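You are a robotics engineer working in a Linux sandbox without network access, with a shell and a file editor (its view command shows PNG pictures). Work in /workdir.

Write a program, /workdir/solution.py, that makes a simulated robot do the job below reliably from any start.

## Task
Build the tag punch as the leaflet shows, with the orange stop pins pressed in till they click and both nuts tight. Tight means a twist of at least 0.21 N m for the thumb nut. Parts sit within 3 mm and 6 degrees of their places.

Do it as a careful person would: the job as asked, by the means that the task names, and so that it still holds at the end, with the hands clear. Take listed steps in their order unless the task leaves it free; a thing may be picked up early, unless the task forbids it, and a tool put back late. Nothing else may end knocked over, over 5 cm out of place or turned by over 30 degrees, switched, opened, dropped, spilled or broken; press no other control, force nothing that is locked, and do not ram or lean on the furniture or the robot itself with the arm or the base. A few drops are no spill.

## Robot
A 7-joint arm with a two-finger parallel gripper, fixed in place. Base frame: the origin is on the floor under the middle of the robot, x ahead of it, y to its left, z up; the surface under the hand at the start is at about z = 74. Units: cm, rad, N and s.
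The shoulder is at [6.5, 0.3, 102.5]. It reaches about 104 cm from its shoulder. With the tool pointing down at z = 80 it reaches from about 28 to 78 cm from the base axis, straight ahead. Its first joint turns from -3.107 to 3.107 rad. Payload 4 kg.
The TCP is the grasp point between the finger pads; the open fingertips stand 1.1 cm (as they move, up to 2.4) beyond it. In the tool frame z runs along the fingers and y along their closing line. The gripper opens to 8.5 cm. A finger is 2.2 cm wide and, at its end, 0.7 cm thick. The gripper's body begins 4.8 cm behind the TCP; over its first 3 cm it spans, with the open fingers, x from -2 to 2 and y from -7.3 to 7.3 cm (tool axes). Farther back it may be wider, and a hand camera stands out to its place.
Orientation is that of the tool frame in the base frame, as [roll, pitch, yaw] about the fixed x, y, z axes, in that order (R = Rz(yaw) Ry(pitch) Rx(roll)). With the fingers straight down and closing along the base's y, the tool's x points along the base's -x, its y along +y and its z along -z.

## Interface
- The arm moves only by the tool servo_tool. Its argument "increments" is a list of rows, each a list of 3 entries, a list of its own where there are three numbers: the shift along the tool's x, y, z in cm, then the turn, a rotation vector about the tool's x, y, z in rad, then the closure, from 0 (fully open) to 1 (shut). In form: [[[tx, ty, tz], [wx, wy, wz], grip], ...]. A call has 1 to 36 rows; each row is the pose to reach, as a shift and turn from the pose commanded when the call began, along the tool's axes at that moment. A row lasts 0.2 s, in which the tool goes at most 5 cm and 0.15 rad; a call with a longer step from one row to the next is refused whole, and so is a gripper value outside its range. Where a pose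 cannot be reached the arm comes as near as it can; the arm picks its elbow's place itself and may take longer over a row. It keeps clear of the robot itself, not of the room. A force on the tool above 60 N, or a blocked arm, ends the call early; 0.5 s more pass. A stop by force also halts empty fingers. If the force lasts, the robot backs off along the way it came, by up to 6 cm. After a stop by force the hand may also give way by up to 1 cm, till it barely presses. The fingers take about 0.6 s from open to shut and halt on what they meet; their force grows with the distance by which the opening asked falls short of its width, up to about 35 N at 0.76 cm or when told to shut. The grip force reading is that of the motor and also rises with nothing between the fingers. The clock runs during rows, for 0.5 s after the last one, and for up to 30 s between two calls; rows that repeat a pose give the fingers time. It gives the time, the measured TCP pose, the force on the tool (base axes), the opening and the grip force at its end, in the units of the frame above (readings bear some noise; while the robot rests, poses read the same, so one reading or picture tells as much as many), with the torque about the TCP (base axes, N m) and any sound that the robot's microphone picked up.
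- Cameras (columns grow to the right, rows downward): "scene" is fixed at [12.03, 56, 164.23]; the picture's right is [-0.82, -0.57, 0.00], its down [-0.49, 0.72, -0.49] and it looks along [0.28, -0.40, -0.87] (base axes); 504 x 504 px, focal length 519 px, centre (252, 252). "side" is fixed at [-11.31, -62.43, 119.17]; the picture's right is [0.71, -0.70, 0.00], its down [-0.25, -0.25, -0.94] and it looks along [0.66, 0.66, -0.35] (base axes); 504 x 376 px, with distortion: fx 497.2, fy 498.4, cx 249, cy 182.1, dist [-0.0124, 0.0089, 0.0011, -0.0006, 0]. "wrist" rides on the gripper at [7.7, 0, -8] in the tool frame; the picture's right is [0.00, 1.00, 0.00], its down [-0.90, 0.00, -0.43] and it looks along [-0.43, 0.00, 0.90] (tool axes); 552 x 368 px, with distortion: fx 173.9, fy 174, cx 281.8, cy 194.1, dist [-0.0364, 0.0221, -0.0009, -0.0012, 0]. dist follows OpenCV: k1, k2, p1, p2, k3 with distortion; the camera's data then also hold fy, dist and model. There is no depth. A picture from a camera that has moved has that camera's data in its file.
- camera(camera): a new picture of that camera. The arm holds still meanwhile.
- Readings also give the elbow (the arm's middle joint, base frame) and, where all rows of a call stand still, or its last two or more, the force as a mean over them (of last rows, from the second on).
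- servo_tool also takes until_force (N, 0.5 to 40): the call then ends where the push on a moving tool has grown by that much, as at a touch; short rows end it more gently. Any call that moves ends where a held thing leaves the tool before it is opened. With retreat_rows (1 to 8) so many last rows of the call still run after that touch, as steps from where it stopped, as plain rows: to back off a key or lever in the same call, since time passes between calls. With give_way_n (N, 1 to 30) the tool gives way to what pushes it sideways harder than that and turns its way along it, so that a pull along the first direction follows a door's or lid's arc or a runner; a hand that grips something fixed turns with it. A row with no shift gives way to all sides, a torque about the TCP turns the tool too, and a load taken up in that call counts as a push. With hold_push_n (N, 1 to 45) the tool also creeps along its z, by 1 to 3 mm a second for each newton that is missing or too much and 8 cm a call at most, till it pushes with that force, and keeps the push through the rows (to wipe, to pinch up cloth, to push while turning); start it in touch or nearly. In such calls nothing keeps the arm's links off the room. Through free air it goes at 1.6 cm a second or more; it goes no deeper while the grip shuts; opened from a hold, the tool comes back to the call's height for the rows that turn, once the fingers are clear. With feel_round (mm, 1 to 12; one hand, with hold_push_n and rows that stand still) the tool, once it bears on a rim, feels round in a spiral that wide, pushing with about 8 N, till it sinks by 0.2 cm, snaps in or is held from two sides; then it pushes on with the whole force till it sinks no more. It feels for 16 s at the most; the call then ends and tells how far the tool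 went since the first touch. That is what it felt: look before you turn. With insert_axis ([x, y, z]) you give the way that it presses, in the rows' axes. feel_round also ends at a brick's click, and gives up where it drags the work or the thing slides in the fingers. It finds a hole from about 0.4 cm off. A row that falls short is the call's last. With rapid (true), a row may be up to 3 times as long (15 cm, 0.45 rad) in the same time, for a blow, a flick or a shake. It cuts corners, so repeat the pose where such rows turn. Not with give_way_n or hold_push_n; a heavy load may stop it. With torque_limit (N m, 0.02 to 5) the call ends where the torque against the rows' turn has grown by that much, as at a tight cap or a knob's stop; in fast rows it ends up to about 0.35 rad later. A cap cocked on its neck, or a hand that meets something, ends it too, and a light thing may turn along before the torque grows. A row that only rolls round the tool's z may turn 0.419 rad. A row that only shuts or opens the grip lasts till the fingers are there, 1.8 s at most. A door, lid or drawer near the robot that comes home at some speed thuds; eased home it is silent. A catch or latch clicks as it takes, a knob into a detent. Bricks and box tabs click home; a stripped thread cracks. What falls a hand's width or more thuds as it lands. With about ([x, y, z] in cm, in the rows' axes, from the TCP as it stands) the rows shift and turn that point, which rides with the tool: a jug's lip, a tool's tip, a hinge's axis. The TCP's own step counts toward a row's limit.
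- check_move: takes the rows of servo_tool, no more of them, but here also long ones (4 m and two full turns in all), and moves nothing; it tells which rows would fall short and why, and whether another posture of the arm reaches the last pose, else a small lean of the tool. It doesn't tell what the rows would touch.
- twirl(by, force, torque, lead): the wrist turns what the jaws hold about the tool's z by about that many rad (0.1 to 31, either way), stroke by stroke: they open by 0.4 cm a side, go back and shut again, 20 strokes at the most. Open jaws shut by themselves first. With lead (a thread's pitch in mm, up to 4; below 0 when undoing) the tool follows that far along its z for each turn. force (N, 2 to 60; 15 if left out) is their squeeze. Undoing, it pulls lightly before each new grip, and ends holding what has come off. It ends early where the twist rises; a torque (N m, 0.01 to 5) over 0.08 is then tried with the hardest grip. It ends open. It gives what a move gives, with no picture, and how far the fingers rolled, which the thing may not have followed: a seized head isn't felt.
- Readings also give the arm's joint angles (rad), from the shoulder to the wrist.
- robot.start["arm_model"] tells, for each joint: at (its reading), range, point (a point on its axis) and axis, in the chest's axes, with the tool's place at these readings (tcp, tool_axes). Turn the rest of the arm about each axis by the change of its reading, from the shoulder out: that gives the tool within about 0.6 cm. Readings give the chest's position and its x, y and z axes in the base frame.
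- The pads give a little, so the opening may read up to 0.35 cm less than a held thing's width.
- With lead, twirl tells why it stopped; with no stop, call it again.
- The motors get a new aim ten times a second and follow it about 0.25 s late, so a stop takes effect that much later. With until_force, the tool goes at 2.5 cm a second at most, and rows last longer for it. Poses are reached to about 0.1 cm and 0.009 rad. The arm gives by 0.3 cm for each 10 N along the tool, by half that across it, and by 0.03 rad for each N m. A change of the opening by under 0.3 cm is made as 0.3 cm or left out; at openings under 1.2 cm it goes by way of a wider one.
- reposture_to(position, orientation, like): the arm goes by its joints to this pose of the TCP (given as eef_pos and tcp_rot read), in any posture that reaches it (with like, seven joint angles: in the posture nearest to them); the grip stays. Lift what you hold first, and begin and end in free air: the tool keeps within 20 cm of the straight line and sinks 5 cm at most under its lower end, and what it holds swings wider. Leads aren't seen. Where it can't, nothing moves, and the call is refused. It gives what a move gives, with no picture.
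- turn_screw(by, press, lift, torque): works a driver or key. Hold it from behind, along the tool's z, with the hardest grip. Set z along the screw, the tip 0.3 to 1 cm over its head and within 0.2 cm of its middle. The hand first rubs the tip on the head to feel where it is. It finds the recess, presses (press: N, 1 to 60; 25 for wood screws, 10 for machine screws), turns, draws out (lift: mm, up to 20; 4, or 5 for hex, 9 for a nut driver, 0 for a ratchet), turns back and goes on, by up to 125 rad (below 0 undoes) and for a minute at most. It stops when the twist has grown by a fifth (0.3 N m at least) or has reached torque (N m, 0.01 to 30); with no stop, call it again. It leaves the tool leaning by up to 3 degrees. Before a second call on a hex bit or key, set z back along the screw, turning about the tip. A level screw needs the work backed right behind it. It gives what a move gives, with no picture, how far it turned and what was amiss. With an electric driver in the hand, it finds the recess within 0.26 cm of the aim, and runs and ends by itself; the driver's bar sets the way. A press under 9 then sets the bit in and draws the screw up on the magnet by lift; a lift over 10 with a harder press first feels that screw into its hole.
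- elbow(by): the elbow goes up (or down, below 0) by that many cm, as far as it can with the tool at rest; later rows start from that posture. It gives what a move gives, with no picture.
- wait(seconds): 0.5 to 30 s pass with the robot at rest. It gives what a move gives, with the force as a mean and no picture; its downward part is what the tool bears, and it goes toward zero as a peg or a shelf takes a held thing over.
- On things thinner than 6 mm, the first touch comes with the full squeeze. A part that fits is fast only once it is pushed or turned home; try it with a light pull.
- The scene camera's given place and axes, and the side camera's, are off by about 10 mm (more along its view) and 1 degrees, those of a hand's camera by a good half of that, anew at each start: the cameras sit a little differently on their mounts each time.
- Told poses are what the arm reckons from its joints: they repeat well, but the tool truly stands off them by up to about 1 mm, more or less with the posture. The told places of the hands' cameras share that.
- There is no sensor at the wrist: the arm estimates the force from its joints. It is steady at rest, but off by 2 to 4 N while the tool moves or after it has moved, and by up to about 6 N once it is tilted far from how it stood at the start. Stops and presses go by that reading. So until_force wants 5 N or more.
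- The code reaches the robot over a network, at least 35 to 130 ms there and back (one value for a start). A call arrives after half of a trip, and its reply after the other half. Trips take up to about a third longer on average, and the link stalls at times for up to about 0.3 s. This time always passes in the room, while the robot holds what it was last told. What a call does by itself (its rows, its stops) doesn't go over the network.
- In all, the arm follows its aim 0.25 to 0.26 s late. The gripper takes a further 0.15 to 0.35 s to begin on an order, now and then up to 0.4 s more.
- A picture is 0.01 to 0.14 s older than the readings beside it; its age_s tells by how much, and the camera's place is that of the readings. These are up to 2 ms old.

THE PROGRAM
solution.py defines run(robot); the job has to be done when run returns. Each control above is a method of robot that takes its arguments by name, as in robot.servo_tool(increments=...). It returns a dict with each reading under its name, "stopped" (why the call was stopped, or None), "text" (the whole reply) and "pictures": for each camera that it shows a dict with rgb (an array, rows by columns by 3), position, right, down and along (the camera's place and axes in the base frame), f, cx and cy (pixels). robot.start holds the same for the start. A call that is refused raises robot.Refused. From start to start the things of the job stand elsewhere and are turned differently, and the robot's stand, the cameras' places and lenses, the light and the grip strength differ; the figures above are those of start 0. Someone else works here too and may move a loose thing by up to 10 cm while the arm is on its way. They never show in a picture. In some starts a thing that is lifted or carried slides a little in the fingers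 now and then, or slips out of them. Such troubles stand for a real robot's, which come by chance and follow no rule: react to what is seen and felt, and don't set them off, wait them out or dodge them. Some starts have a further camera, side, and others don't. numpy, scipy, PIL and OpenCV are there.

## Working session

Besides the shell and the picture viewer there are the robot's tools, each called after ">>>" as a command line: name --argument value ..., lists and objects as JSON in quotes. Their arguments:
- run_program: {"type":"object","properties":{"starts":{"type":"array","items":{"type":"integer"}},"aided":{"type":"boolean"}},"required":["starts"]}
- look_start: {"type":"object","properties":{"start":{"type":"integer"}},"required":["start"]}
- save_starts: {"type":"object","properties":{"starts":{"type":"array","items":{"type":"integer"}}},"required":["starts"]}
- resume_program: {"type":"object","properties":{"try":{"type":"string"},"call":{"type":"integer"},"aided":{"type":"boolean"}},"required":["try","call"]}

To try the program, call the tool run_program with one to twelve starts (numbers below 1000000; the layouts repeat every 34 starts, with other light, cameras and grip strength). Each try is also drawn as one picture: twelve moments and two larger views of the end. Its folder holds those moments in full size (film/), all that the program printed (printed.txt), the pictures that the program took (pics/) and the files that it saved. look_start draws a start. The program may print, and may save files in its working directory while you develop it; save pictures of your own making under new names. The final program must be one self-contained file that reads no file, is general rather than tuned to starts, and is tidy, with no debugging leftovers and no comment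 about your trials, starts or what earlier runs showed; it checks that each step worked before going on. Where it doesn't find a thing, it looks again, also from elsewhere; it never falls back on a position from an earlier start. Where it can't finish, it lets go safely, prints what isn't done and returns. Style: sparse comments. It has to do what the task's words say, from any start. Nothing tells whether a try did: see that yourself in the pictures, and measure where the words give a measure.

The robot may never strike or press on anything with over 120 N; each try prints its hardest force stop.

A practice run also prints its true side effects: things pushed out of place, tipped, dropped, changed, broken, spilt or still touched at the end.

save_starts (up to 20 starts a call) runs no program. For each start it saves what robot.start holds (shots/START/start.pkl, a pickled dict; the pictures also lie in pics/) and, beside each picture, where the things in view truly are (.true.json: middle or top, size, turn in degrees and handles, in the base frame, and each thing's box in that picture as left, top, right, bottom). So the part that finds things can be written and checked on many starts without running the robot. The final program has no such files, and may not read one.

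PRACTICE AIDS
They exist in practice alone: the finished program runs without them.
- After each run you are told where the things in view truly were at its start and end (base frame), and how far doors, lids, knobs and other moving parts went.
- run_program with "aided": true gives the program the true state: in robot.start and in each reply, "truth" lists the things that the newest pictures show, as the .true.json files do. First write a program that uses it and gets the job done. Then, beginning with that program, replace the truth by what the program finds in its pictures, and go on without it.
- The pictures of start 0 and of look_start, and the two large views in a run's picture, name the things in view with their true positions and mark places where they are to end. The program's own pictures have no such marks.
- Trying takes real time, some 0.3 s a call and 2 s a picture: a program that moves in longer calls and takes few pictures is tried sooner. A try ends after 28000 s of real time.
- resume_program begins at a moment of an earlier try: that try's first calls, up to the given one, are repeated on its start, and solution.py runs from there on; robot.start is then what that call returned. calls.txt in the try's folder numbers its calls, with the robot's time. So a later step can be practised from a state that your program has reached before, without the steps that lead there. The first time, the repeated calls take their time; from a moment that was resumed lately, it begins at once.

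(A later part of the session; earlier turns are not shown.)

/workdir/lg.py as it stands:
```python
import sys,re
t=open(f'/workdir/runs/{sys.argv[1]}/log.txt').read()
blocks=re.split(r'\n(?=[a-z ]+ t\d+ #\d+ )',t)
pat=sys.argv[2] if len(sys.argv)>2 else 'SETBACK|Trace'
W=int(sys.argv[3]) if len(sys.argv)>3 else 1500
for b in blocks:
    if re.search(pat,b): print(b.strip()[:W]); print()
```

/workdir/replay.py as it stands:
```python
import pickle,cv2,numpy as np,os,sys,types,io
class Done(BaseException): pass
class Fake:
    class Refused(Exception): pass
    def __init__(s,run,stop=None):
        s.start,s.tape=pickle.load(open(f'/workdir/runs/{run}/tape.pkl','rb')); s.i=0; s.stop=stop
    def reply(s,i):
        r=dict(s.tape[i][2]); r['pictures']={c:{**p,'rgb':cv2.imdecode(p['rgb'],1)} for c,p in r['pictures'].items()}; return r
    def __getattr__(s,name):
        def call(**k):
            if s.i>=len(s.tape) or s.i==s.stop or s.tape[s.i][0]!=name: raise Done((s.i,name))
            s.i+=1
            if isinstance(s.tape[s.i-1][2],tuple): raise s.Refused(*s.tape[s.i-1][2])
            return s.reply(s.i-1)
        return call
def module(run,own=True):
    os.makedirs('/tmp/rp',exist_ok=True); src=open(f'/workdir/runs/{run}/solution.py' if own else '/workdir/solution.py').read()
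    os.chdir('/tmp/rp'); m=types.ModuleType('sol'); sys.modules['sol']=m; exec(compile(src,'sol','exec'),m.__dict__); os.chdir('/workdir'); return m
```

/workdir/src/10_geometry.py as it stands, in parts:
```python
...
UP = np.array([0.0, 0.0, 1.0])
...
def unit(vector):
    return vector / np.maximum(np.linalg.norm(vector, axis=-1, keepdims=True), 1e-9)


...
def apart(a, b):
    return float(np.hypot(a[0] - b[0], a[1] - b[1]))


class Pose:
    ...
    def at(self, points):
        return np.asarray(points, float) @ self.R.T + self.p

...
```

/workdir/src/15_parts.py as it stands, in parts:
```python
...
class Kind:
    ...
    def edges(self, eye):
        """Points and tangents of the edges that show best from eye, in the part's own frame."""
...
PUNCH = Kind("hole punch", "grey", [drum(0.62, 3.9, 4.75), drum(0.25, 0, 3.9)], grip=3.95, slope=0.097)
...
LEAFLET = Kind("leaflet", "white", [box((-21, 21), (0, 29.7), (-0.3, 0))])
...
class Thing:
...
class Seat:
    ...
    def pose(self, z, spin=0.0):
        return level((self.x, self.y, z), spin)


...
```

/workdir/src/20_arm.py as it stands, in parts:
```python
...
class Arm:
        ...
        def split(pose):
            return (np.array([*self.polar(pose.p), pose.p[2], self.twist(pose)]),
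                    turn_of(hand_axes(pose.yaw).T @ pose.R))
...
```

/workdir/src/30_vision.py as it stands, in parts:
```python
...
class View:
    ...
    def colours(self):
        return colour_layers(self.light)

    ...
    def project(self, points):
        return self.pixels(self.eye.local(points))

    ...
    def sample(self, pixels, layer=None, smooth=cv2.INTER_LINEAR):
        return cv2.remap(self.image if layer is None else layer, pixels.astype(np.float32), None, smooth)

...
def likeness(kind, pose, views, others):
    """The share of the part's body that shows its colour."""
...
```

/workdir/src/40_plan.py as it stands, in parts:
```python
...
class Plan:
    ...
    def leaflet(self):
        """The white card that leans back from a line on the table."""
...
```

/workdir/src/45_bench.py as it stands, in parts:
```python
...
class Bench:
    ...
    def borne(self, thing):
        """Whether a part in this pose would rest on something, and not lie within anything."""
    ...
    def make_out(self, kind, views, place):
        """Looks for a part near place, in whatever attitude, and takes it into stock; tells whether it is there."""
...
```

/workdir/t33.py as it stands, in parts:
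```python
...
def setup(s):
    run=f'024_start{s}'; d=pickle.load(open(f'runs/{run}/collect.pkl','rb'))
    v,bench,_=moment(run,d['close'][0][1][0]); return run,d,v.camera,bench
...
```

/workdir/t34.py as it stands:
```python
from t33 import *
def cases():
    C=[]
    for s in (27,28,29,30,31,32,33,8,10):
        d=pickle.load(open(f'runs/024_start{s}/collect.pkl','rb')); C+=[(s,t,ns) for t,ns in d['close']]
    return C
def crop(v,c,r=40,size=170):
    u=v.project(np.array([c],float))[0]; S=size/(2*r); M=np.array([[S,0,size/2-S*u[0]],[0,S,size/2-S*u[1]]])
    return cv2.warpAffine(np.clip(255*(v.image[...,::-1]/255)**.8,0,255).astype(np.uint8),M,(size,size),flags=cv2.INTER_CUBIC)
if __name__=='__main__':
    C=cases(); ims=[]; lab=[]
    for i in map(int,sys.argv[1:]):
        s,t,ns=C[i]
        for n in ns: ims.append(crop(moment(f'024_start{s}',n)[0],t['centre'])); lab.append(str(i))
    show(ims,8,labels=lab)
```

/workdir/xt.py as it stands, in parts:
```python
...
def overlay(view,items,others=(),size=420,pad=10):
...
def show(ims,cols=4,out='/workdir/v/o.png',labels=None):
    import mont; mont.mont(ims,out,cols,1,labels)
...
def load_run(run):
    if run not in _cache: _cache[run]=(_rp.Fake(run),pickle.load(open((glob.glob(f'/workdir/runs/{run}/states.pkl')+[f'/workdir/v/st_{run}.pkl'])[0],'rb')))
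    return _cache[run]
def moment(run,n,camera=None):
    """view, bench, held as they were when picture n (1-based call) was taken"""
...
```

View /workdir/v/o.png

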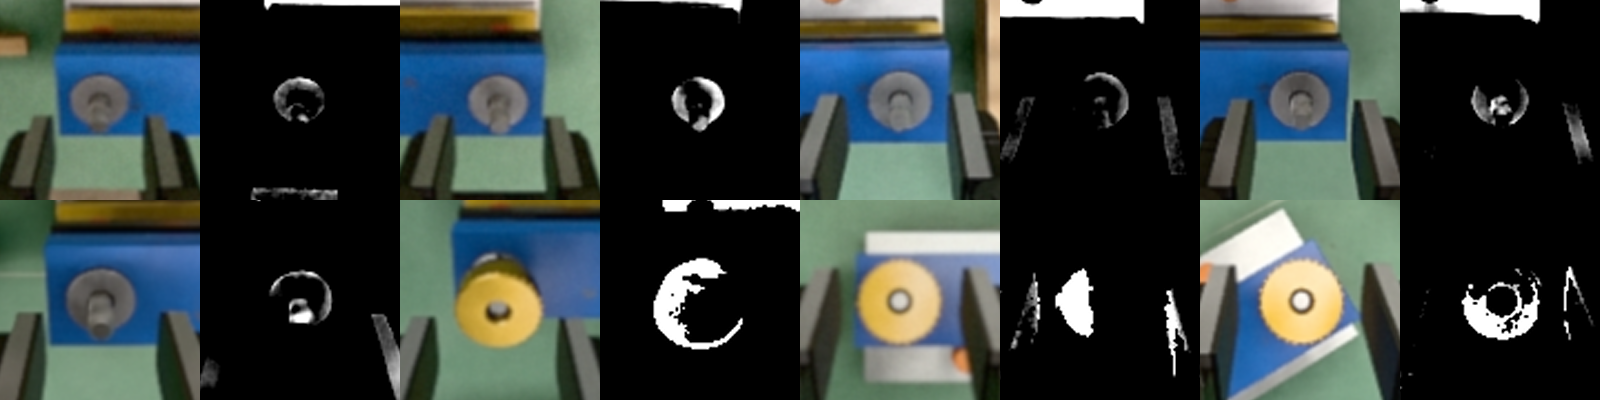

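```bash
cd /workdir && python3 lg.py 025_start54 'SETBACK|search|recover' 1700; echo =========; python3 lg.py 025_start67 'SETBACK' 900
```

```text
recover t0 #0 unwind [-0.81, 0.424, -1.183, 1.482, 0.393, 1.494, 2.773]
base [0.94, 0.51, 0.35, 0.34, 0.19, 0.21, 0.46, 0.44, 0.24, 0.33] [36.64  32.858 73.985] 2.442
base[0.93 [0.09 0.01] 0.001] mount [ 0.497 -0.178  0.613] [-0.004 -0.004 -0.008]
   pin block 0.96/0.66 0.22/0.25;   washer stand 0.79/0.53 0.34/0.54;   die plate 1.00/0.85 0.54/0.50;   stripper plate 1.00/0.80 0.98/0.26;   punch plate 0.84/0.73 0.18/0.39;   head plate 0.99/0.73 0.45/0.34;   die button 0.84/0.86 0.84/0.83 0.84/0.84 0.45/0.47;   stop pin 0.84/0.85 0.79/0.87 0.25/0.26;   spacer collar 0.98/0.92 0.97/0.93 0.41/0.47;   rubber spring 0.91/0.91 0.90/0.88 0.35/0.49;   hole punch 0.99/0.92 0.98/0.86 0.45/0.75 0.42/0.47;   washer 0.91/0.84 0.88/0.83 0.37/0.51;   thumb nut 1.00/0.75 0.97/0.57 0.30/0.25;clutter 2823

hole punch t538 #369 leads 0.94[27.9 28.7 78.3] 0.82[30.4 39.4 79.3] 0.73[36.4 28.4 83.8] 0.87[22.1 25.7 78.3] 0.90[42.4 15.2 78.8] 0.53[43.1 28.8 75.8]

  search at [36.1 32.4 75.1] #370
   made out 0.42 [40.2 33.8 79. ] -> 0.38 [40.66 32.91 78.83] [ 0.81 -0.54 -0.25] True
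   made out 0.42 [33.4 31.9 82.4] -> 0.29 [33.94 31.57 82.32] [ 0.73 -0.68 -0.11] True
   made out 0.42 [37.3 37.5 75.2] -> 1.00 [37.83 36.45 75.66] [-0.76  0.56  0.34] False

  SETBACK #378 no hole punch lies where the fingers can take it []

recover t558 #378 base [0.83, 0.83, 0.2] [36.591 32.889 73.975] 2.443
base[0.81 [0.02 0.  ] 0.000] mount [ 0.497 -0.178  0.613] [-0.004 -0.004 -0.008]
seen[0.07 0.00 [ 0.   -0.    0.54]]    pin block 0.97/0.79 0.22/0.25;   washer stand 0.81/0.53 0.33/0.50;   head plate 0.99/0.74 0.40/0.34;   hole punch 0.43/0.74 0.38/0.48;   washer 0.94/0.87 0.91/0.83 0.30/0.40;   thumb nut 1.00/0.79 1.00/0.63 0.28/0.26;clutter 3297

hole punch t642 #409 leads 0.89[42.4 15.4 78.8] 0.44[36.5 33.8 76.8] 0.40[34.9 35.3 75.8] 0.43[19.4 23.7 79. ] 0.42[23.5 18.4 76.8] 0.39[25.  18.6 79. ]

  search at [40.7 32.9 78.8] #410
   made out 0.36 [33.9 32.2 82.4] -> 0.34 [33.9  32.27 81.65] [-0.77  0.64  0.02] True
   made out 0.36 [32.5 28.8 74.6] -> 0.45 [33.42 28.73 74.8 ] [-0.77  0.63 -0.09] True
   made out 0.35 [35.2 26.8 75.8] -> 0.38 [36.03 26.61 75.15] [ 0.73 -0.66 -0.19] False

  SETBACK #418 no hole punch lies where the fingers can take it []

recover t661 #418 base [0.85, 0.84, 0.14] [36.596 32.895 73.999] 2.444
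base[0.82 [0.02 0.01] 0.000] mount [ 0.497 -0.178  0.613] [-0.004 -0.004 -0.008]
seen[0.20 0.01 [-0.02  0.02  3.69]]    pin block 0.98/0.58 0.21/0.26;   washer stand 0.82/0.51 0.38/0.50;   head plate 0.99/0.73 0.16/0.35;   hole punch 0.48/0.75 0.46/0.63;   washer 0.93/0.87 0.90/0.86 0.37/0.53;   thumb nut 1.00/0.87 1.00/0.53 0.29/0.26;clutter 3137

hole punch t730 #449 leads 0.93[42.4 15.2 78.8] 0.42[36.2 34.6 75.2] 0.47[37.7 38.2 75.2] 0.46[42.9 31.8 82.4] 0.43[34.2 40.3 75.8] 0.46[25.4 14.9 74.6]

  search at [33.4 28.7 74.8] #450
   made out 0.42 [32.  31.5 82.4] -> 0.26 [32.95 30.77 82.76] [ 0.77 -0.64  0.04] False
   made out 0.41 [35.8 28.4 82.4] -> 0.36 [35.4  28.71 82.66] [-0.76  0.65  0.03] False
   made out 0.38 [35.  29.  82.4] -> 0.38 [35.64 28.47 82.56] [ 0.76 -0.65 -0.03] False

  search at [42.4 15.2 78.8] #458
   made out 0.84 [42.4 15.2 78.8] -> 0.85 [42.39 15.31 78.89] [-0.  0.  1.] True
   made out 0.30 [41.4 23.1 75.2] -> 0.03 [41.22 23.92 74.61] [0.99 0.06 0.1 ] False
   made out 0.27 [40.9 23.8 76.8] -> 0.16 [40.81 23.38 76.16] [-0.14  0.99 -0.07] False
at [42.4 15.3 74.6] lean 0.0/0.0 along 0.0 gap 0.70 twist -1.2 [0.45 [0.12 0.16 0.  ]] 
  SETBACK #470 the hole punch is not where it was seen []

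recover t774 #470 base [0.83, 0.83, 0.17] [36.596 32.897 74.002] 2.444
base[0.84 [0.02 0.01] -0.000] mount [ 0.497 -0.178  0.613] [-0.004 -0.004 -0.008]
seen[0.29 0.03 [-0.01  0.02  3.83]]    pin block 0.97/0.69 0.10/0.30;   washer stand 0.80/0.53 0.32/0.54;   head plate 0.98/0.72 0.46/0.34;   hole punch 0.48/0.75 0.41/0.54;   washer 0.92/0.84 0.88/0.84 0.32/0.54;   thumb nut 1.00/0.68 0.98/0.53 0.28/0.28;clutter 3155

hole punch t829 #501 leads 0.92[42.4 15.3 78.8] 0.50[26.7 13.5 75.8] 0.57[21.4 18.7 74.6] 0.50[22.2 20.  79. ] 0.39[37.7 26.8 82.4] 0.46[24.2 16.  74.6]

  search at [42.4 15.3 78.9] #502
   made out 0.85 [42.3 15.3 78.8] -> 0.81 [42.39 15.29 78.87] [-0.  0.  1.] True
   made out 0.49 [41.  23.2 81.8] -> 0.28 [41.02 23.18 81.99] [ 0.77 -0.64 -0.03] False
   made out 0.27 [40.9 24.2 75.8] -> 0.10 [40.33 24.67 75.85] [-0.27  0.91  0.3 ] False
at [42.4 15.3 74.5] lean 0.1/0.1 along 0.2 gap 0.70 twist -1.2 [0.51 [ 0.01  0.02 -0.  ]] [0.49 [-0.02 -0.    0.  ]] [0.39 [-0.    0.02  0.  ]] 
  SETBACK #519 the hole punch is not where it was seen []

recover t868 #519 base [0.82, 0.82, 0.2] [36.575 32.906 73.997] 2.442
base[0.81 [0.01 0.  ] 0.001] mount [ 0.497 -0.178  0.613] [-0.004 -0.004 -0.008]
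seen[0.06 0.00 [-0.   -0.   -0.24]]    pin block 0.97/0.76 0.22/0.26;   washer stand 0.81/0.53 0.29/0.54;   head plate 0.99/0.72 0.27/0.34;   hole punch 0.41/0.74 0.40/0.50;   washer 0.90/0.86 0.90/0.84 0.21/0.52;   thumb nut 1.00/0.79 1.00/0.58 0.24/0.26;clutter 3267

hole punch t921 #550 leads 0.93[42.4 15.3 78.8] 0.61[33.9 36.5 85.8] 0.51[23.  17.  75.2] 0.40[31.9  7.6 79. ] 0.40[28.8 12.5 75.8] 0.46[36.2 33.7 76.8]

  search at [42.4 15.3 78.9] #551
   made out 0.88 [42.3 15.2 78.8] -> 0.82 [42.38 15.3  78.88] [0. 0. 1.] True
   made out 0.29 [41.4 23.1 75.8] -> 0.08 [40.8  23.34 76.26] [ 0.98  0.21 -0.06] True
   made out 0.44 [40.1 23.2 85.8] -> 0.15 [39.75 22.78 86.3 ] [-0.47 -0.55 -0.69] False
at [42.4 15.3 74.6] lean 0.1/0.1 along 0.2 gap 0.70 twist -0.9 [0.61 [ 0.07  0.09 -0.  ]] [0.58 [-0.04 -0.02  0.  ]] [0.57 [0.   0.04 0.  ]] open 1.33 held [-0.05  0.    0.  ]
  spin 5.50 twist 0.7 hold[0.81 [-0.04  0.16  0.  ] [ 0.036 -0.001  0.   ] | 0.79 [-0.02  0.16  0.06] 0.00] base[0.86 [-0.01  0.03] -0.000] (-0.4 -0.4 -3.7 F-0)->4.88 F[-2. -0. -0.] (-0.2 -0.0 -2.8 F-0)->4.09 F[-2. -1.  0.] seen[1.00 0.86 [0.   0.   0.08]]

=========
hole punch t559 #396 leads 0.92[38.3 26.2 78.3] 0.93[41.3 22.  78.3] 0.56[29.2 59.7 79. ] 0.58[46.2 49.2 74.6] 0.57[21.9 72.5 76.8] 0.64[64.5 47.5 74.6]

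  search at [35.3 53.2 75.1] #397
   made out 0.42 [44.1 45.1 76.8] -> 0.18 [43.02 45.29 76.17] [ 0.94 -0.33  0.03] True
   made out 0.41 [35.2 56.1 82.4] -> 0.23 [35.36 56.21 82.09] [ 0.71 -0.71 -0.  ] True
   made out 0.41 [40.4 45.2 82.4] -> 0.24 [39.75 45.55 82.11] [ 0.72 -0.66  0.21] True

  search at [38.3 26.2 78.3] #405
   made out 0.63 [38.  18.2 79.8] -> 0.12 [37.85 18.32 79.56] [0. 0. 1.] False
   made out 0.35 [30.2 24.2 74.6] -> 0.12 [29.91 24.86 75.39] [-0.74  0.63  0.22] True
   made out 0.34 [32.6 22.5 75.8] -> 0.22 [32.12 23.02 75.56] [ 0.65 -0.76 -0.  ] False

  search at [41.3 22.  78.3] #413
   made out 0.46 [40.4 13.8 74.6] -> 0.08 [40.88 13.97 76.38] [ 0.58 -0.61  0.54] True
   made out 0.30 [33.5 17.1 79. ] -> 0.1

washer t841 #552 at [32.3 68.8 75.1] lean 0.1/0.1 along 0.2 gap 0.70 twist -0.7 [1.00 [-0.06  0.01 -0.  ]] [0.96 [ 0.    0.02 -0.  ]] [0.90 [ 0.   -0.02  0.  ]] open 2.36 held [-0.06  0.    0.01]
  spin 1.57 twist -0.4 hold[0.56 [-0.03  0.03  0.  ] [-0.007  0.003  0.   ] | 0.62 [-0.01  0.02  0.  ] 0.05] base[1.00 [ 0.   -0.02] 0.001] (0.3 0.2 -3.1 F-0)->10.45 F[-1. -1. -1.] seen[0.82 0.15 [ 0.01  0.02 -0.13]] 
  SETBACK #573 the washer is not seen in its seat []
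```

```bash
cd /workdir && python3 lg.py 025_start55 'SETBACK|search' 1300; echo =========; python3 lg.py 025_start51 'SETBACK|search' 900
```

```text
washer t588 #441 at [38.4 64.4 75.1] lean 0.1/0.1 along 0.2 gap 0.70 twist -0.1 [1.00 [ 0.04 -0.03 -0.  ]] [0.99 [ 0.02  0.02 -0.  ]] [0.95 [ 0.01 -0.   -0.  ]] open 2.27 held [-0.03  0.    0.1 ]
{#451 stopped in row 5: the held thing left the tool; the commanded pose is now the measured one} 
  SETBACK #452 the washer slipped out of the fingers ['mean force: [-1.03, -1.48, -0.68]']

washer t653 #483 leads 0.71[34.7 68.9 75.2] 0.52[39.4 61.6 79.2] 0.51[40.7 62.4 74.2] 0.47[34.2 67.4 80.2] 0.42[40.9 56.1 84.2] 0.42[46.4 55.6 82.2]

  search at [34.5 68.9 75.3] #484
   made out 0.86 [34.5 68.8 75.2] -> 0.91 [34.57 68.99 75.29] [-0. -0.  1.] True
   made out 0.77 [40.3 62.5 74.7] -> 0.95 [40.58 62.45 74.44] [ 0.13 -0.15  0.98] True
   made out 0.61 [39.  60.9 80.2] -> 0.20 [39.08 60.89 80.  ] [0.72 0.62 0.3 ] False
   made out 0.86 [34.5 68.8 75.2] -> 0.91 [34.57 68.99 75.29] [-0. -0.  1.] True
   made out 0.45 [39.  60.9 80.2] -> 0.20 [39.08 60.89 80.  ] [0.72 0.62 0.3 ] False
   made out 0.39 [40.  62.7 75.7] -> 0.41 [40.28 62.38 75.17] [ 0.96 -0.26  0.  ] True
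at [40.6 62.5 74.2] lean 0.0/-0.2 along -0.4 gap 0.70 twist 1.2 [0.96 [ 0.01 -0.01 -0.01]] [0.96 [-0.   -0.    0.01]] [0.91 [-0.    0.02  0.04]] 
  SETBACK #503 the fingers did not get the washer ['mean force: [0.6, -0.75, -0.44]']

washer t741 #533 leads 0.75[34.6 69.  75.7] 0.59[42.1 63.5 74.2] 0.54[33.1 68.  79.7] 0.44[41.3 56.  84.2] 0.39[40.3 58.7 81.7] 0.42[53.3 46.5 85.2]

  search at [41.7 63.2 75.3] #534
   made out 0.81 [42.2 63.3 74.2] -> 0.99 [42.25 63.45 74.2 ] [-0.  0.  1.] True
   made out 0.70 [34.7 68.9 75.2] -> 0.99 [34.77 69.01 75.31] [-0.  0.  1.] True
   made out 0.43 [40.9 55.2 85.2] -> 0.18 [40.65 55.16 84.87] [-0.76  0.65  0.06] True
   made out 0.81 [42.2 63.3 74.2] -> 0.99 [42.25 63.45 74.2 ] [-0.  0.  1.] True
   made out 0.43 [40.9 55.2 85.2] -> 0.18 [40.65 55.16 84.87] [-0.76  0.65  0.06] True
   made out 0.42 [35.2 68.4 77.2] -> 0.47 [34.71 68.69 76.37] [-0.01 -0.83  0.56] True
at [34.8 69.  75.1] lean 0.2/0.2 along 0.4 gap 0.70 twist -0.7 [1.00 [-0.01  0.01 -0.  ]] [1.00 [-0.02 -0.01  0.  ]] [1.00 [ 0.02 -0.02 -0.  ]] open 2.34 held [ 0.02  0.   -0.05]
  spin 1.57 twist -0.1 hold[0.91 [0.01 0.01 0.  ] [0.004 0.009 0.   ] | 0.86 [ 0.01  0.01 -0.  ] 0.03] base[1.00 [-0.01 -0.02] 0.001] (0.4 -0.0 -3.4 F2)->10.43 F[-0. -0.  2.] seen[0.78 0.65 [-0.01  0.01 -0.09]]

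washer t793 #563 
  SETBACK #563 no washer lies where the fingers can take it []

washer t848 #594 leads 0.60[42.3 63.5 74.2] 0.45[41.3 56.  83.2] 0.33[40.8 63.  76.2] 0.39[39.3 51.7 79.2] 0.45[53.5 46.2 85.2] 0.45[50.  43.2 79.2]

  search at [41.4 63.2 75.3] #595
   made out 0.81 [42.1 63.3 74.2] -> 0.99 [42.26 63.44 74.2 ] [-0. -0.  1.] True
   made out 0.45 [41.2 55.2 81.7] -> 0.00 [41.23 55.25 81.7 ] [0. 0. 1.] False
   made out 0.39 [42.4 60.2 79.7] -> 0.36 [42.44 60.11 79.65] [-0.77  0.56  0.29] False
at [42.3 63.4 74. ] lean 0.1/0.1 along 0.2 gap 0.70 twist 1.0 [1.00 [ 0.02 -0.04 -0.  ]] [1.00 [-0.03  0.02 -0.  ]] [0.98 [-0.  0. -0.]] 
  SETBACK #614 the fingers did not get the washer ['mean force: [0.24, -0.25, 3.33]']

washer t936 #645 leads 0.59[41.8 63.2 74.2] 0.48[41.5 56.2 82.7] 0.37[40.3 61.9 80.2] 0.42[46.5 55.7 82.2] 0.38[46.3 53.9 86.7] 0.41[50.3 52.4 83.7]

  search at [42.3 63.4 74.2] #646
   made out 0.79 [41.8 63.1 74.2] -> 1.00 [41.89 63.17 74.2 ] [0. 0. 1.] True
   made out 0.50 [41.2 55.4 82.2] -> 0.00 [41.16 55.44 82.2 ] [0. 0. 1.] True
   made out 0.41 [47.3 55.4 79.7] -> 0.36 [47.39 55.35 79.33] [-0.75 -0.24  0.62] False
at [41.9 63.2 74. ] lean 0.1/0.1 along 0.2 gap 0.70 twist 1.0 [1.00 [ 0.05  0.01 -0.  ]] [1.00 [ 0.05 -0.03  0.  ]] [0.84 [-0.06  0.03 -0.  ]] 
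  SETBACK #665 the fingers did not get the washer ['mean force: [0.69, 0.0, 1.0]']

washer t1026 #695 leads 0.59[41.6 63.2 74.2] 0.41[40.4 59.2 80.7] 0.36[39.4 62.7 78.2] 0.38[41.4 56.2 82.7] 0.42[49.9 43.4 80.2] 0.40[53.4 46.4 85.2]

  search at [41.2 62.9 75.3] #696
   made out 0.79 [41.9 63.2 74.2] -> 0.93 [41.87 63.2  74.2 ] [-0. -0.  1.] True
   made out 0.46 [37.2 54.9 87.7] -> 0.30 [37.63 55.18 88.02] [0.49 0.85 0.22] False
   made out 0.39 [42.3 60.2 79.7] -> 0.35 [42.31 59.97 79.54] [1.   0.03 0.06] False

  SETBACK #704 no washer lies where the fingers can take it []

washer t1103 #735 leads 0.58[41.9 63.2 74.2] 0.46[41.4 56.  83.2] 0.38[39.1 52.5 79.2] 0.46[53.6 46.2 85.2] 0.40[49.9 43.2 79.2] 0.33[51.6 43.  78.2]

  search at [41.  63.  75.3] #736
   made out 0.80 [41.7 63.1 74.2] -> 1.00 [41.86 63.19 74.2 ] [0. 0. 1.] True
   made out 0.49 [37.2 55.  87.7] -> 0.25 [37.27 55.41 88.54] [-0.73 -0.66  0.18] False
   made out 0.38 [42.2 60.1 79.7] -> 0.33 [42.31 60.09 79.54] [-0.81  0.54  0.23] False
at [41.9 63.2 74. ] lean 0.1/0.1 along 0.2 gap 0.70 twist 1.0 [1.00 [ 0.03 -0.01 -0.  ]] [0.99 [ 0.02  0.02 -0.  ]] [0.95 [-0.03 -0.01 -0.  ]] 
  SETBACK #755 the fingers did not get the washer ['mean force: [0.06, -0.59, 3.22]']

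washer t1196 #788 leads 0.58[41.4 62.9 74.2] 0.42[39.9 61.7 80.2] 0.43[41.4 55.9 83.2] 0.38[45.6 56.9 81.7] 0.33[40.4 59.2 81.7] 0.36[46.4 55.7 82.2]

  search at [41.9 63.2 74.2] #789
   made out 0.77 [41.2 62.8 74.2] -> 0.95 [41.31 62.88 74.2 ] [ 0. -0.  1.] True
   made out 0.43 [41.4 55.2 82.2] -> 0.00 [41.36 55.19 82.2 ] [0. 0. 1.] True
   made out 0.42 [42.3 60.  79.7] -> 0.37 [42.06 59.82 79.73] [-0.78  0.62  0.  ] False
at [41.3 62.9 74. ] lean 0.1/0.1 along 0.2 gap 0.70 twist 1.0 [1.00 [ 0.08 -0.   -0.  ]] [1.00 [-0.04  0.01 -0.  ]] [0.99 [-0.    0.01 -0.  ]] 
  SETBACK #808 the fingers did not get the washer ['mean force: [1.26, 0.01, 2.82]']

washer t1283 #838 leads 0.49[40.6 62.6 74.2] 0.45[40.8 55.4 85.2] 0.38[39.8 58.6 81.2] 0.36[39.3 52.1 79.2] 0.41[53.3 46.6 85.2] 0.40[50.3 42.9 79.2]

  search at [40.2 62.5 75.3] #839
   made out 0.76 [40.7 62.6 74.2] -> 0.99 [40.82 62.58 74.2 ] [-0. -0.  1.] True
   made out 0.48 [48.1 70.2 75.2] -> 0.46 [48.03 70.16 75.32] [0.42 0.38 0.82] True
   made out 0.41 [37.4 54.5 87.7] -> 0.25 [37.36 54.42 88.13] [-0.63 -0.78  0.06] False
at [40.8 62.6 74. ] lean 0.0/0.0 along 0.0 gap 0.70 twist 1.0 [1.00 [ 0.    0.02 -0.  ]] [1.00 [ 0.03 -0.01  0.  ]] [0.98 [-0.02 -0.01  0.  ]] open 2.42 held [-0.06  0.    0.04]
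  spin 1.57 twist 0.1 hold[0.91 [-0.06  0.02  0.  ] [0.001 0.006 0.   ] | 0.94 [-0.    0.02  0.06] 0.00] base[0.98 [-0.04 -0.  ] 0.000] (0.4 -0.6 -3.3 F2)->10.41 F[1. 0. 1.] seen[0.78 0.42 [ 0.01  0.02 -0.11]]

=========
washer t614 #457 at [73.9 42.2 75.1] lean 0.3/0.3 along 0.5 gap 0.70 twist 0.2 [1.00 [ 0.06 -0.02 -0.  ]] [1.00 [ 0.02  0.02 -0.  ]] [0.97 [ 0.01  0.02 -0.  ]] 
  SETBACK #467 the fingers did not get the washer ['mean force: [0.37, -2.63, 1.58]']

washer t679 #498 leads 0.87[74.1 42.2 75.2] 0.50[72.1 40.9 80.2] 0.47[64.4 27.4 83.2] 0.34[86.4 40.9 79.7] 0.38[60.4 29.7 74.7] 0.35[76.1 59.2 80.2]

  search at [74.2 42.2 75.3] #499
   made out 0.84 [74.1 42.1 75.2] -> 0.98 [74.28 42.17 75.19] [-0.  0.  1.] True
   made out 0.50 [82.1 46.9 76.7] -> 0.00 [82.15 46.78 76.71] [ 0.05 -0.8   0.6 ] False
   made out 0.30 [80.6 46.  79.7] -> 0.00 [80.66 46.06 79.77] [0. 0. 1.] False
at [74.3 42.2 75. ] lean 0.4/0.4 along 0.5 gap 0.70 twist -0.6 [1.00 [ 0.05  0.06 -0.  ]] [0.96 [-0.03 -0.01  0.  ]] [0.90 [-0.03 -0.04  0.  ]] open 2.36 held [-0.05  0.   -0.03]
  spin 1.57 twist -0.2 hold[0.76 [-0.02  0.03  0.  ] [-0.     0.002 -0.   ] | 0.76 [-0.01  0.03  0.05] -0.00] base[1.00 [ 0.01 -0.02] -0.000] (-0.2 0.2 -2.9 F1)->10.43 F[ 1. -1.  1.] seen[0.86 0.76 [-0.02  0.01 -0.12]]
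```

```bash
cd /workdir && cat tp.py; for r in "499 503" "609 614" "660 665" "803 808" "852 858"; do python3 tp.py 025_start55 $r; echo; done; python3 tp.py 025_start51 462 467
```

```text
import sys,pickle,numpy as np
st,tape=pickle.load(open(f'/workdir/runs/{sys.argv[1]}/tape.pkl','rb'))
for i in range(int(sys.argv[2])-1,int(sys.argv[3])):
    n,k,r=tape[i]
    if isinstance(r,tuple): print(i+1,n,r); continue
    if n=='camera': print(i+1,'camera'); continue
    o={a:(len(b) if a=='increments' else b) for a,b in k.items() if a!='camera'}
    print(i+1,n[:6],o.get('increments',''),'U' if 'until_force' in o else '','t%.1f'%r['t'],r['eef_pos'],'F',np.round(r['wrist_force'],1).tolist(),'op',r['opening'],'gf',r['gripper_force'],(r['stopped'] or '')[:50],*[l for l in r['text'].split('\n') if l.startswith('heard')])
499 servo_ 1  t688.3 [40.78, 62.17, 80.38] F [0.2, -0.5, 1.4] op 3.81 gf 0.0 
500 servo_ 11 U t691.1 [40.82, 62.2, 76.84] F [1.2, 0.3, 0.4] op 3.81 gf 0.2 
501 camera
502 servo_ 1  t692.4 [40.87, 62.22, 76.89] F [0.6, -0.9, -0.5] op 0.0 gf 31.8 
503 servo_ 1  t693.7 [40.86, 62.2, 76.85] F [0.6, -0.8, -0.4] op 3.81 gf 0.1 

609 camera
610 servo_ 1  t880.5 [42.27, 63.36, 78.44] F [0.7, -0.5, -0.7] op 3.74 gf 0.0 
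611 servo_ 6 U t882.3 [42.27, 63.4, 76.59] F [0.8, 0.9, 3.2] op 3.74 gf 0.0 
612 camera
613 servo_ 1  t883.5 [42.26, 63.43, 76.87] F [-0.2, -0.6, 4.4] op 0.0 gf 29.9 
614 servo_ 1  t884.7 [42.24, 63.37, 76.58] F [0.6, -0.3, 1.8] op 3.81 gf 0.3 

660 camera
661 servo_ 1  t970.4 [42.11, 63.04, 78.56] F [0.4, -0.4, -0.2] op 3.74 gf 0.1 
662 servo_ 6 U t972.9 [42.0, 63.09, 76.57] F [-0.3, -0.6, 4.8] op 3.74 gf 0.2 
663 camera
664 servo_ 1  t974.4 [42.05, 63.23, 76.83] F [0.5, -0.3, 7.3] op 0.0 gf 30.2 
665 servo_ 1  t977.0 [42.07, 63.2, 76.99] F [0.6, 0.1, 0.4] op 3.81 gf 0.0 

803 camera
804 servo_ 1  t1229.4 [41.48, 62.83, 78.4] F [-0.7, -1.0, 0.3] op 3.81 gf 0.0 
805 servo_ 6 U t1231.3 [41.41, 62.85, 76.54] F [1.2, -0.1, 0.9] op 3.81 gf 0.0 
806 camera
807 servo_ 1  t1232.8 [41.45, 62.97, 76.86] F [1.0, 0.2, 5.1] op 0.0 gf 29.9 
808 servo_ 1  t1233.9 [41.39, 62.78, 76.52] F [1.5, -0.6, 0.4] op 3.81 gf 0.0 

852 servo_ 5  t1316.7 [40.97, 62.56, 78.41] F [0.7, -0.3, 0.6] op 3.74 gf 0.1 
853 camera
854 servo_ 1  t1317.5 [40.8, 62.62, 78.31] F [0.4, -0.4, 0.1] op 3.74 gf 0.1 
855 servo_ 6 U t1319.3 [40.79, 62.61, 76.46] F [1.0, -1.0, 0.5] op 3.74 gf 0.1 
856 camera
857 servo_ 1  t1320.5 [40.79, 62.62, 76.5] F [1.0, -0.9, 0.7] op 2.42 gf 39.4 
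858 servo_ 7  t1322.5 [40.81, 62.55, 80.51] F [0.6, -0.6, -1.4] op 2.42 gf 39.8 

462 camera
463 servo_ 1  t620.8 [73.73, 42.05, 79.6] F [0.5, -1.9, -1.1] op 3.81 gf 0.1 
464 servo_ 6 U t622.6 [73.74, 42.05, 77.76] F [0.4, -0.4, 1.2] op 3.81 gf 0.0 
465 camera
466 servo_ 1  t624.0 [73.83, 42.06, 77.98] F [0.4, -2.7, 2.7] op 0.0 gf 17.1 
467 servo_ 1  t625.1 [73.82, 42.07, 77.79] F [0.9, -2.9, -0.3] op 3.81 gf 0.0 
```

```bash
cd /workdir && python3 lg.py 025_start67 'did not get' 4000 | tail -12;  python3 lg.py 025_start67 '^recover' 1000; python3 lg.py 025_start67 '^hole punch' 2500 | tail -32
```

```text
  search at [21.9 72.5 76.8] #437
   made out 0.30 [31.3 73.9 76.8] -> 0.21 [30.37 73.75 76.13] [ 0.99 -0.11 -0.08] True
   made out 0.26 [31.1 74.8 75.8] -> 0.15 [30.41 74.96 75.3 ] [ 1.   -0.01 -0.02] False
   made out 0.46 [28.6 73.7 77.3] -> 0.26 [28.83 73.74 76.67] [-0.63 -0.65 -0.42] False

  search at [64.5 47.5 74.6] #445
   made out 0.74 [64.6 47.4 74.6] -> 0.50 [64.23 47.19 74.62] [ 0.71 -0.7   0.1 ] True
   made out 0.67 [61.9 49.8 74.6] -> 0.38 [62.87 48.91 74.63] [ 0.76 -0.64  0.1 ] True
   made out 0.64 [64.  48.5 79. ] -> 0.34 [64.36 48.24 79.15] [ 0.78 -0.61  0.15] False
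at [61.2 50.2 74.2] lean 0.3/1.4 along 0.0 gap 0.35 twist -1.4 [0.46 [0.01 0.   0.29]] [0.44 [-0.01  0.    0.07]] [0.35 [-0.03  0.03 -0.  ]] 
  SETBACK #464 the fingers did not get the hole punch ['mean force: [-1.46, -2.49, 0.25]']

recover t0 #0 base [0.47, 0.93, 0.34, 0.32, 0.27, 0.24, 0.27, 0.29, 0.16, 0.16] [34.964 52.706 74.006] -0.785
base[0.91 [-0.08 -0.01] 0.001] mount [-0.26  -0.186  1.68 ] [ 0.006 -0.004  0.005]
   pin block 0.92/0.63 0.09/0.31;   washer stand 0.85/0.48 0.35/0.46;   die plate 0.99/0.83 0.38/0.55;   stripper plate 1.00/0.78;   punch plate 0.89/0.82 0.24/0.43;   head plate 0.99/0.79 0.40/0.37;   die button 0.87/0.84 0.85/0.83 0.76/0.87 0.37/0.41;   stop pin 0.91/0.86 0.87/0.85 0.21/0.27;   spacer collar 1.00/0.90 0.95/0.96 0.49/0.30;   rubber spring 0.94/0.90 0.91/0.91 0.36/0.50;   hole punch 0.98/0.94 0.94/0.93 0.44/0.54 0.42/0.47;   washer 0.86/0.61 0.75/0.83 0.38/0.51;   thumb nut 0.96/0.64 0.92/0.73 0.29/0.28;clutter 1822

recover t691 #464 base [0.79, 0.8] [34.945 52.736 74.002] -0.783
base[0.79 [-0.03 -0.02] -0.001] mount [-0.26  -0.186  1.68 ] [ 0.006 -0.004  0.005]
seen[0.11 0.08 [-0.   -0.01 -0.26]]    pin block 0.95/0.74 0.15/0.27;   washer stand 0.81/0.53 0.31/0.53;   head plate 1.00/0.77 0.34/0.37;   hole punch 0.93/0.82 0.37/0.56;   washer 0.86/0.81 0.77/0.81 0.38/0.41;   thumb nut 0.92/0.85 0.93/0.62 0.16/0.29;clutter 2146

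recover t869 #573 base [0.93, 0.93] [34.943 52.747 73.991] -0.783
base[0.93 [-0.02 -0.01] -0.000] mount [-0.26  -0.186  1.68 ] [ 0.006 -0.004  0.005]
seen[0.82 0.46 [0.01 0.04 0.01]] seen[0.21 0.25 [-0.01  0.02  0.09]]    pin block 0.95/0.78 0.18/0.27;   washer stand 0.92/0.66 0.27/0.53;   washer 0.72/0.82 0.42/0.46;   thumb nut 0.92/0.70 0.85/0.72 0.29/0.26;clutter 2142


  search at [29.2 59.7 79. ] #421
   made out 0.69 [30.9 56.8 77.3] -> 0.35 [31.09 56.59 77.46] [ 0.69 -0.72 -0.06] True
   made out 0.68 [31.8 58.3 83.3] -> 0.26 [31.84 58.4  83.01] [ 0.92 -0.39  0.07] True
   made out 0.45 [33.6 55.9 82.4] -> 0.31 [33.82 56.   81.82] [-0.8   0.59  0.01] False

  search at [46.2 49.2 74.6] #429
   made out 0.38 [40.9 47.4 82.4] -> 0.07 [40.55 47.41 81.98] [ 0.76  0.59 -0.26] False
   made out 0.34 [38.3 42.3 75.2] -> 0.43 [39.08 43.72 75.78] [-0.74 -0.6  -0.31] False
   made out 0.33 [38.  54.2 82.4] -> 0.16 [37.3  54.97 82.71] [-0.73  0.65  0.2 ] False

  search at [21.9 72.5 76.8] #437
   made out 0.30 [31.3 73.9 76.8] -> 0.21 [30.37 73.75 76.13] [ 0.99 -0.11 -0.08] True
   made out 0.26 [31.1 74.8 75.8] -> 0.15 [30.41 74.96 75.3 ] [ 1.   -0.01 -0.02] False
   made out 0.46 [28.6 73.7 77.3] -> 0.26 [28.83 73.74 76.67] [-0.63 -0.65 -0.42] False

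  search at [64.5 47.5 74.6] #445
   made out 0.74 [64.6 47.4 74.6] -> 0.50 [64.23 47.19 74.62] [ 0.71 -0.7   0.1 ] True
   made out 0.67 [61.9 49.8 74.6] -> 0.38 [62.87 48.91 74.63] [ 0.76 -0.64  0.1 ] True
   made out 0.64 [64.  48.5 79. ] -> 0.34 [64.36 48.24 79.15] [ 0.78 -0.61  0.15] False
at [61.2 50.2 74.2] lean 0.3/1.4 along 0.0 gap 0.35 twist -1.4 [0.46 [0.01 0.   0.29]] [0.44 [-0.01  0.    0.07]] [0.35 [-0.03  0.03 -0.  ]] 
  SETBACK #464 the fingers did not get the hole punch ['mean force: [-1.46, -2.49, 0.25]']

hole punch t746 #495 leads 0.80[47.5 58.9 78.3] 0.93[112.   12.2  77.8] 0.51[88.3 61.  79. ] 0.48[89.8 63.2 76.8] 0.59[77.8  7.2 75.8] 0.45[90.8 63.7 75.8]

  search at [47.7 59.  78.3] #496
   made out 0.96 [47.5 58.9 78.3] -> 0.94 [47.6  59.   78.33] [-0. -0.  1.] True
   made out 0.30 [38.5 55.3 82.4] -> 0.11 [39.42 54.77 82.55] [-0.75  0.64  0.14] False
   made out 0.29 [44.8 67.2 75.2] -> 0.30 [44.14 68.16 75.73] [-0.61  0.76  0.22] True
at [47.6 59.  74. ] lean 0.1/0.1 along 0.2 gap 0.70 twist 0.1 [0.98 [ 0.   -0.04 -0.  ]] [0.94 [-0.03  0.01 -0.  ]] [0.91 [ 0.01 -0.02 -0.  ]] open 1.28 held [ 0.03  0.   -0.03]
  spin 0.79 twist -1.0 hold[0.84 [ 0.01 -0.03  0.  ] [-0.019 -0.006 -0.   ] | 0.86 [ 0.04 -0.02  0.05] -0.01] base[0.83 [-0.01 -0.01] 0.000] (-0.1 0.8 -4.2 F-0)->4.84 F[-3. -1. -1.] (0.0 0.5 -3.5 F-1)->4.06 F[-2. -1. -1.] seen[1.00 0.88 [-0.04  0.04  0.  ]]
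```

```bash
cd /workdir && cat > t49.py <<'EOF'
from t34 import *
# run:n:x,y,z[:r] crops
ims=[]
for a in sys.argv[1:]:
    run,ns,c,*r=a.split(':'); c=[float(x) for x in c.split(',')]
    f,st=load_run(run); lo,hi=(list(map(int,ns.split('-')))*2)[:2] if '-' not in ns else map(int,ns.split('-'))
    for n in sorted(st):
        if lo<=n<=hi:
            im=crop(moment(run,n)[0],c,float(r[0]) if r else 45,200); cv2.putText(im,str(n),(2,12),0,.45,(0,255,255),1); ims.append(im)
show(ims,8)
EOF
python3 t49.py 025_start54:502-519:42.4,15.3,77.5:55 025_start67:446-463:63.2,48.2,74.5:55 025_start67:422-429:47.6,59,77:120 025_start54:410-418:33.4,28.7,74.8
```

```text
(no output)
```

View /workdir/v/o.png

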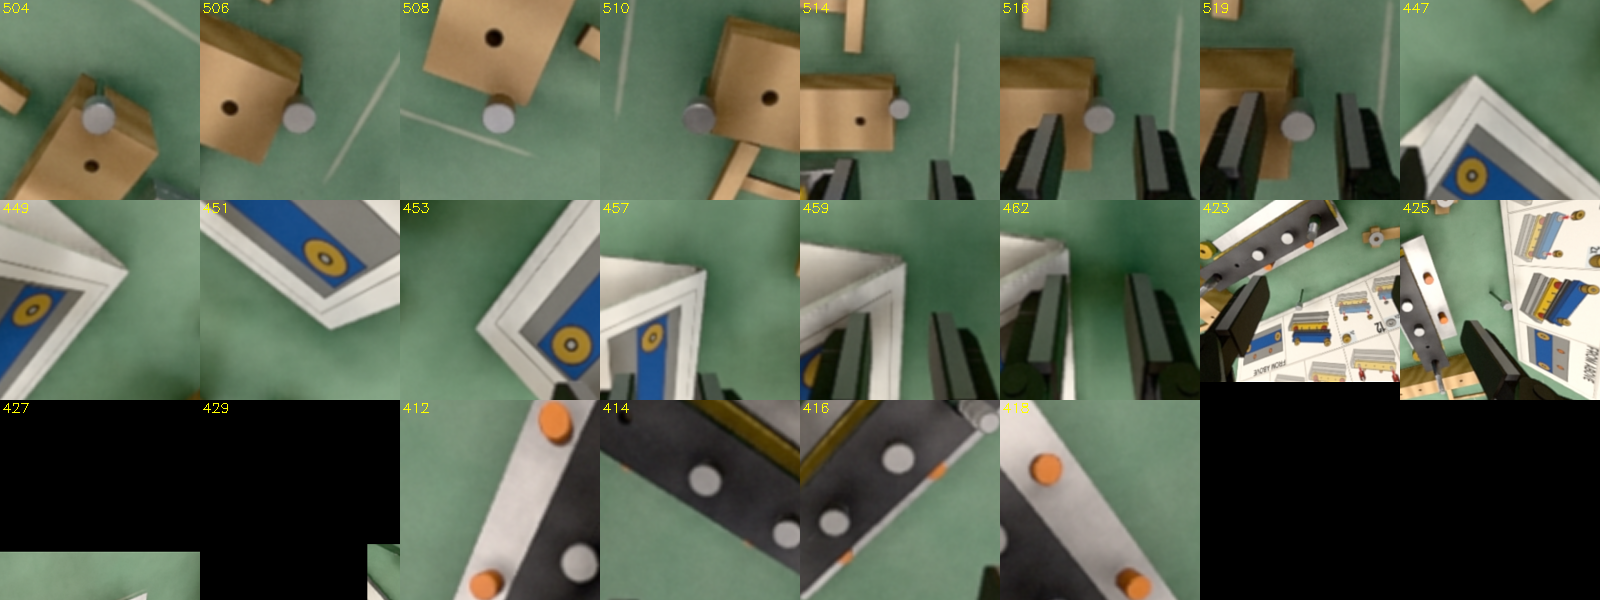

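```bash
cd /workdir && cat > t50.py <<'EOF'
from t34 import *
import xt
def sides(pose,views):
    across=unit(np.cross(pose.R[:,2],UP)); shank=pose.at([(0,0,z) for z in np.arange(.5,3.5,.5)])
    return [round(float(np.mean([v.sample(v.project(shank+.7*s*across)[None],v.colours['green']) for v in views])),2) for s in (-1,1)]
def probe(tag,bench,views,c):
    xt.note=lambda *a,**k:None; tum=xt.tumble; got=[]
    def T(*a): r=tum(*a); got.append((r,a[3])); return r
    xt.tumble=T; bench.make_out(PUNCH,views,np.array(c)); xt.tumble=tum
    for (p,s),o in got:
        if s>.28: print(tag,'sup %.2f like %.2f'%(s,likeness(PUNCH,p,views,o)),'n',sum(len(v.edges(PUNCH,p,o)[0]) for v in views),sides(p,views),p.at(PUNCH.centre).round(1),'tilt %.2f'%p.tilt,bench.borne(Thing(PUNCH,p)))
C=cases()
for i in (11,25,41,43,44,45,56):
    s,t,ns=C[i]; run,d,cam,bench=setup(s); c=np.array(t['centre']); views=[moment(run,n,cam)[0] for n in ns]
    bench.loose=[x for x in bench.loose if not(x.kind is PUNCH and apart(x.middle,c)<3)]; probe(i,bench,views,c)
for run,n0,c in (('025_start54',370,(36.1,32.4,75)),('025_start54',410,(40.7,32.9,78)),('025_start54',450,(33.4,28.7,75)),('025_start67',445,(64.5,47.5,74.6)),('025_start67',429,(46.2,49.2,74.6)),('025_start67',421,(29.2,59.7,74.6))):
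    f,st=load_run(run); ns=[n for n in sorted(st) if n0<n<=n0+8]; v,bench,_=moment(run,ns[0]); probe(run[4:],bench,[moment(run,n,v.camera)[0] for n in ns],c)
ims=[]
for run,n in (('025_start67',449),('025_start67',453),('025_start67',425),('025_start54',412)):
    v,b,_=moment(run,n); ims.append(overlay(v,[(LEAFLET,b.leaflet.pose)],(),520,30))
show(ims,3)
EOF
python3 t50.py
```

```text
11 sup 0.57 like 0.82 n 247 [1.0, 1.0] [54.6 46.9 74.6] tilt 1.47 False
11 sup 0.30 like 1.00 n 174 [0.92, 0.92] [49.  48.3 78.4] tilt 1.48 False
25 sup 0.60 like 0.54 n 246 [1.0, 0.92] [47.5 40.8 74.6] tilt 1.47 False
25 sup 0.35 like 1.00 n 134 [0.75, 0.56] [38.9 34.3 78.5] tilt 1.14 False
41 sup 0.47 like 0.89 n 252 [1.0, 1.0] [29.5 62.6 74.6] tilt 1.47 False
43 sup 0.53 like 0.92 n 248 [1.0, 1.0] [27.9 35.5 74.6] tilt 1.47 False
44 sup 0.42 like 0.60 n 246 [1.0, 1.0] [45.5 29.2 74.6] tilt 1.47 False
45 sup 0.51 like 0.92 n 250 [1.0, 1.0] [27.9 40.3 74.6] tilt 1.47 False
56 sup 0.89 like 0.79 n 112 [0.0, 0.0] [42.2 49.  81.2] tilt 0.25 False
start54 sup 0.39 like 0.97 n 158 [0.5, 0.0] [40.4 33.  79. ] tilt 1.26 False
start54 sup 1.00 like 0.99 n 11 [0.0, 0.5] [37.7 36.6 75. ] tilt 1.39 False
start54 sup 0.56 like 0.98 n 67 [1.0, 0.0] [41.1 33.7 76.1] tilt 1.43 False
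start54 sup 0.35 like 0.56 n 218 [0.5, 0.0] [33.1 33.  81.7] tilt 1.49 True
start54 sup 0.49 like 0.99 n 148 [1.0, 0.0] [32.5 30.1 76. ] tilt 1.54 False
start54 sup 0.44 like 0.45 n 54 [0.0, 1.0] [35.8 26.9 75.3] tilt 1.42 False
start54 sup 0.40 like 0.58 n 247 [0.5, 0.0] [34.9 29.1 82.6] tilt 1.56 False
start54 sup 0.38 like 0.55 n 247 [0.0, 0.5] [35.4 28.7 82.5] tilt 1.52 False
start67 sup 0.48 like 0.75 n 248 [0.0, 1.0] [64.2 47.2 74.6] tilt 1.47 False
start67 sup 0.39 like 0.99 n 242 [0.0, 1.0] [62.2 49.6 74.6] tilt 1.47 True
start67 sup 0.34 like 0.69 n 244 [0.0, 0.5] [64.4 48.2 79.1] tilt 1.42 False
start67 sup 0.34 like 0.00 n 26 [0.06, 0.0] [31.2 57.1 77.1] tilt 1.50 True
start67 sup 0.33 like 0.60 n 131 [0.0, 0.0] [33.4 56.3 81.8] tilt 1.48 False
```

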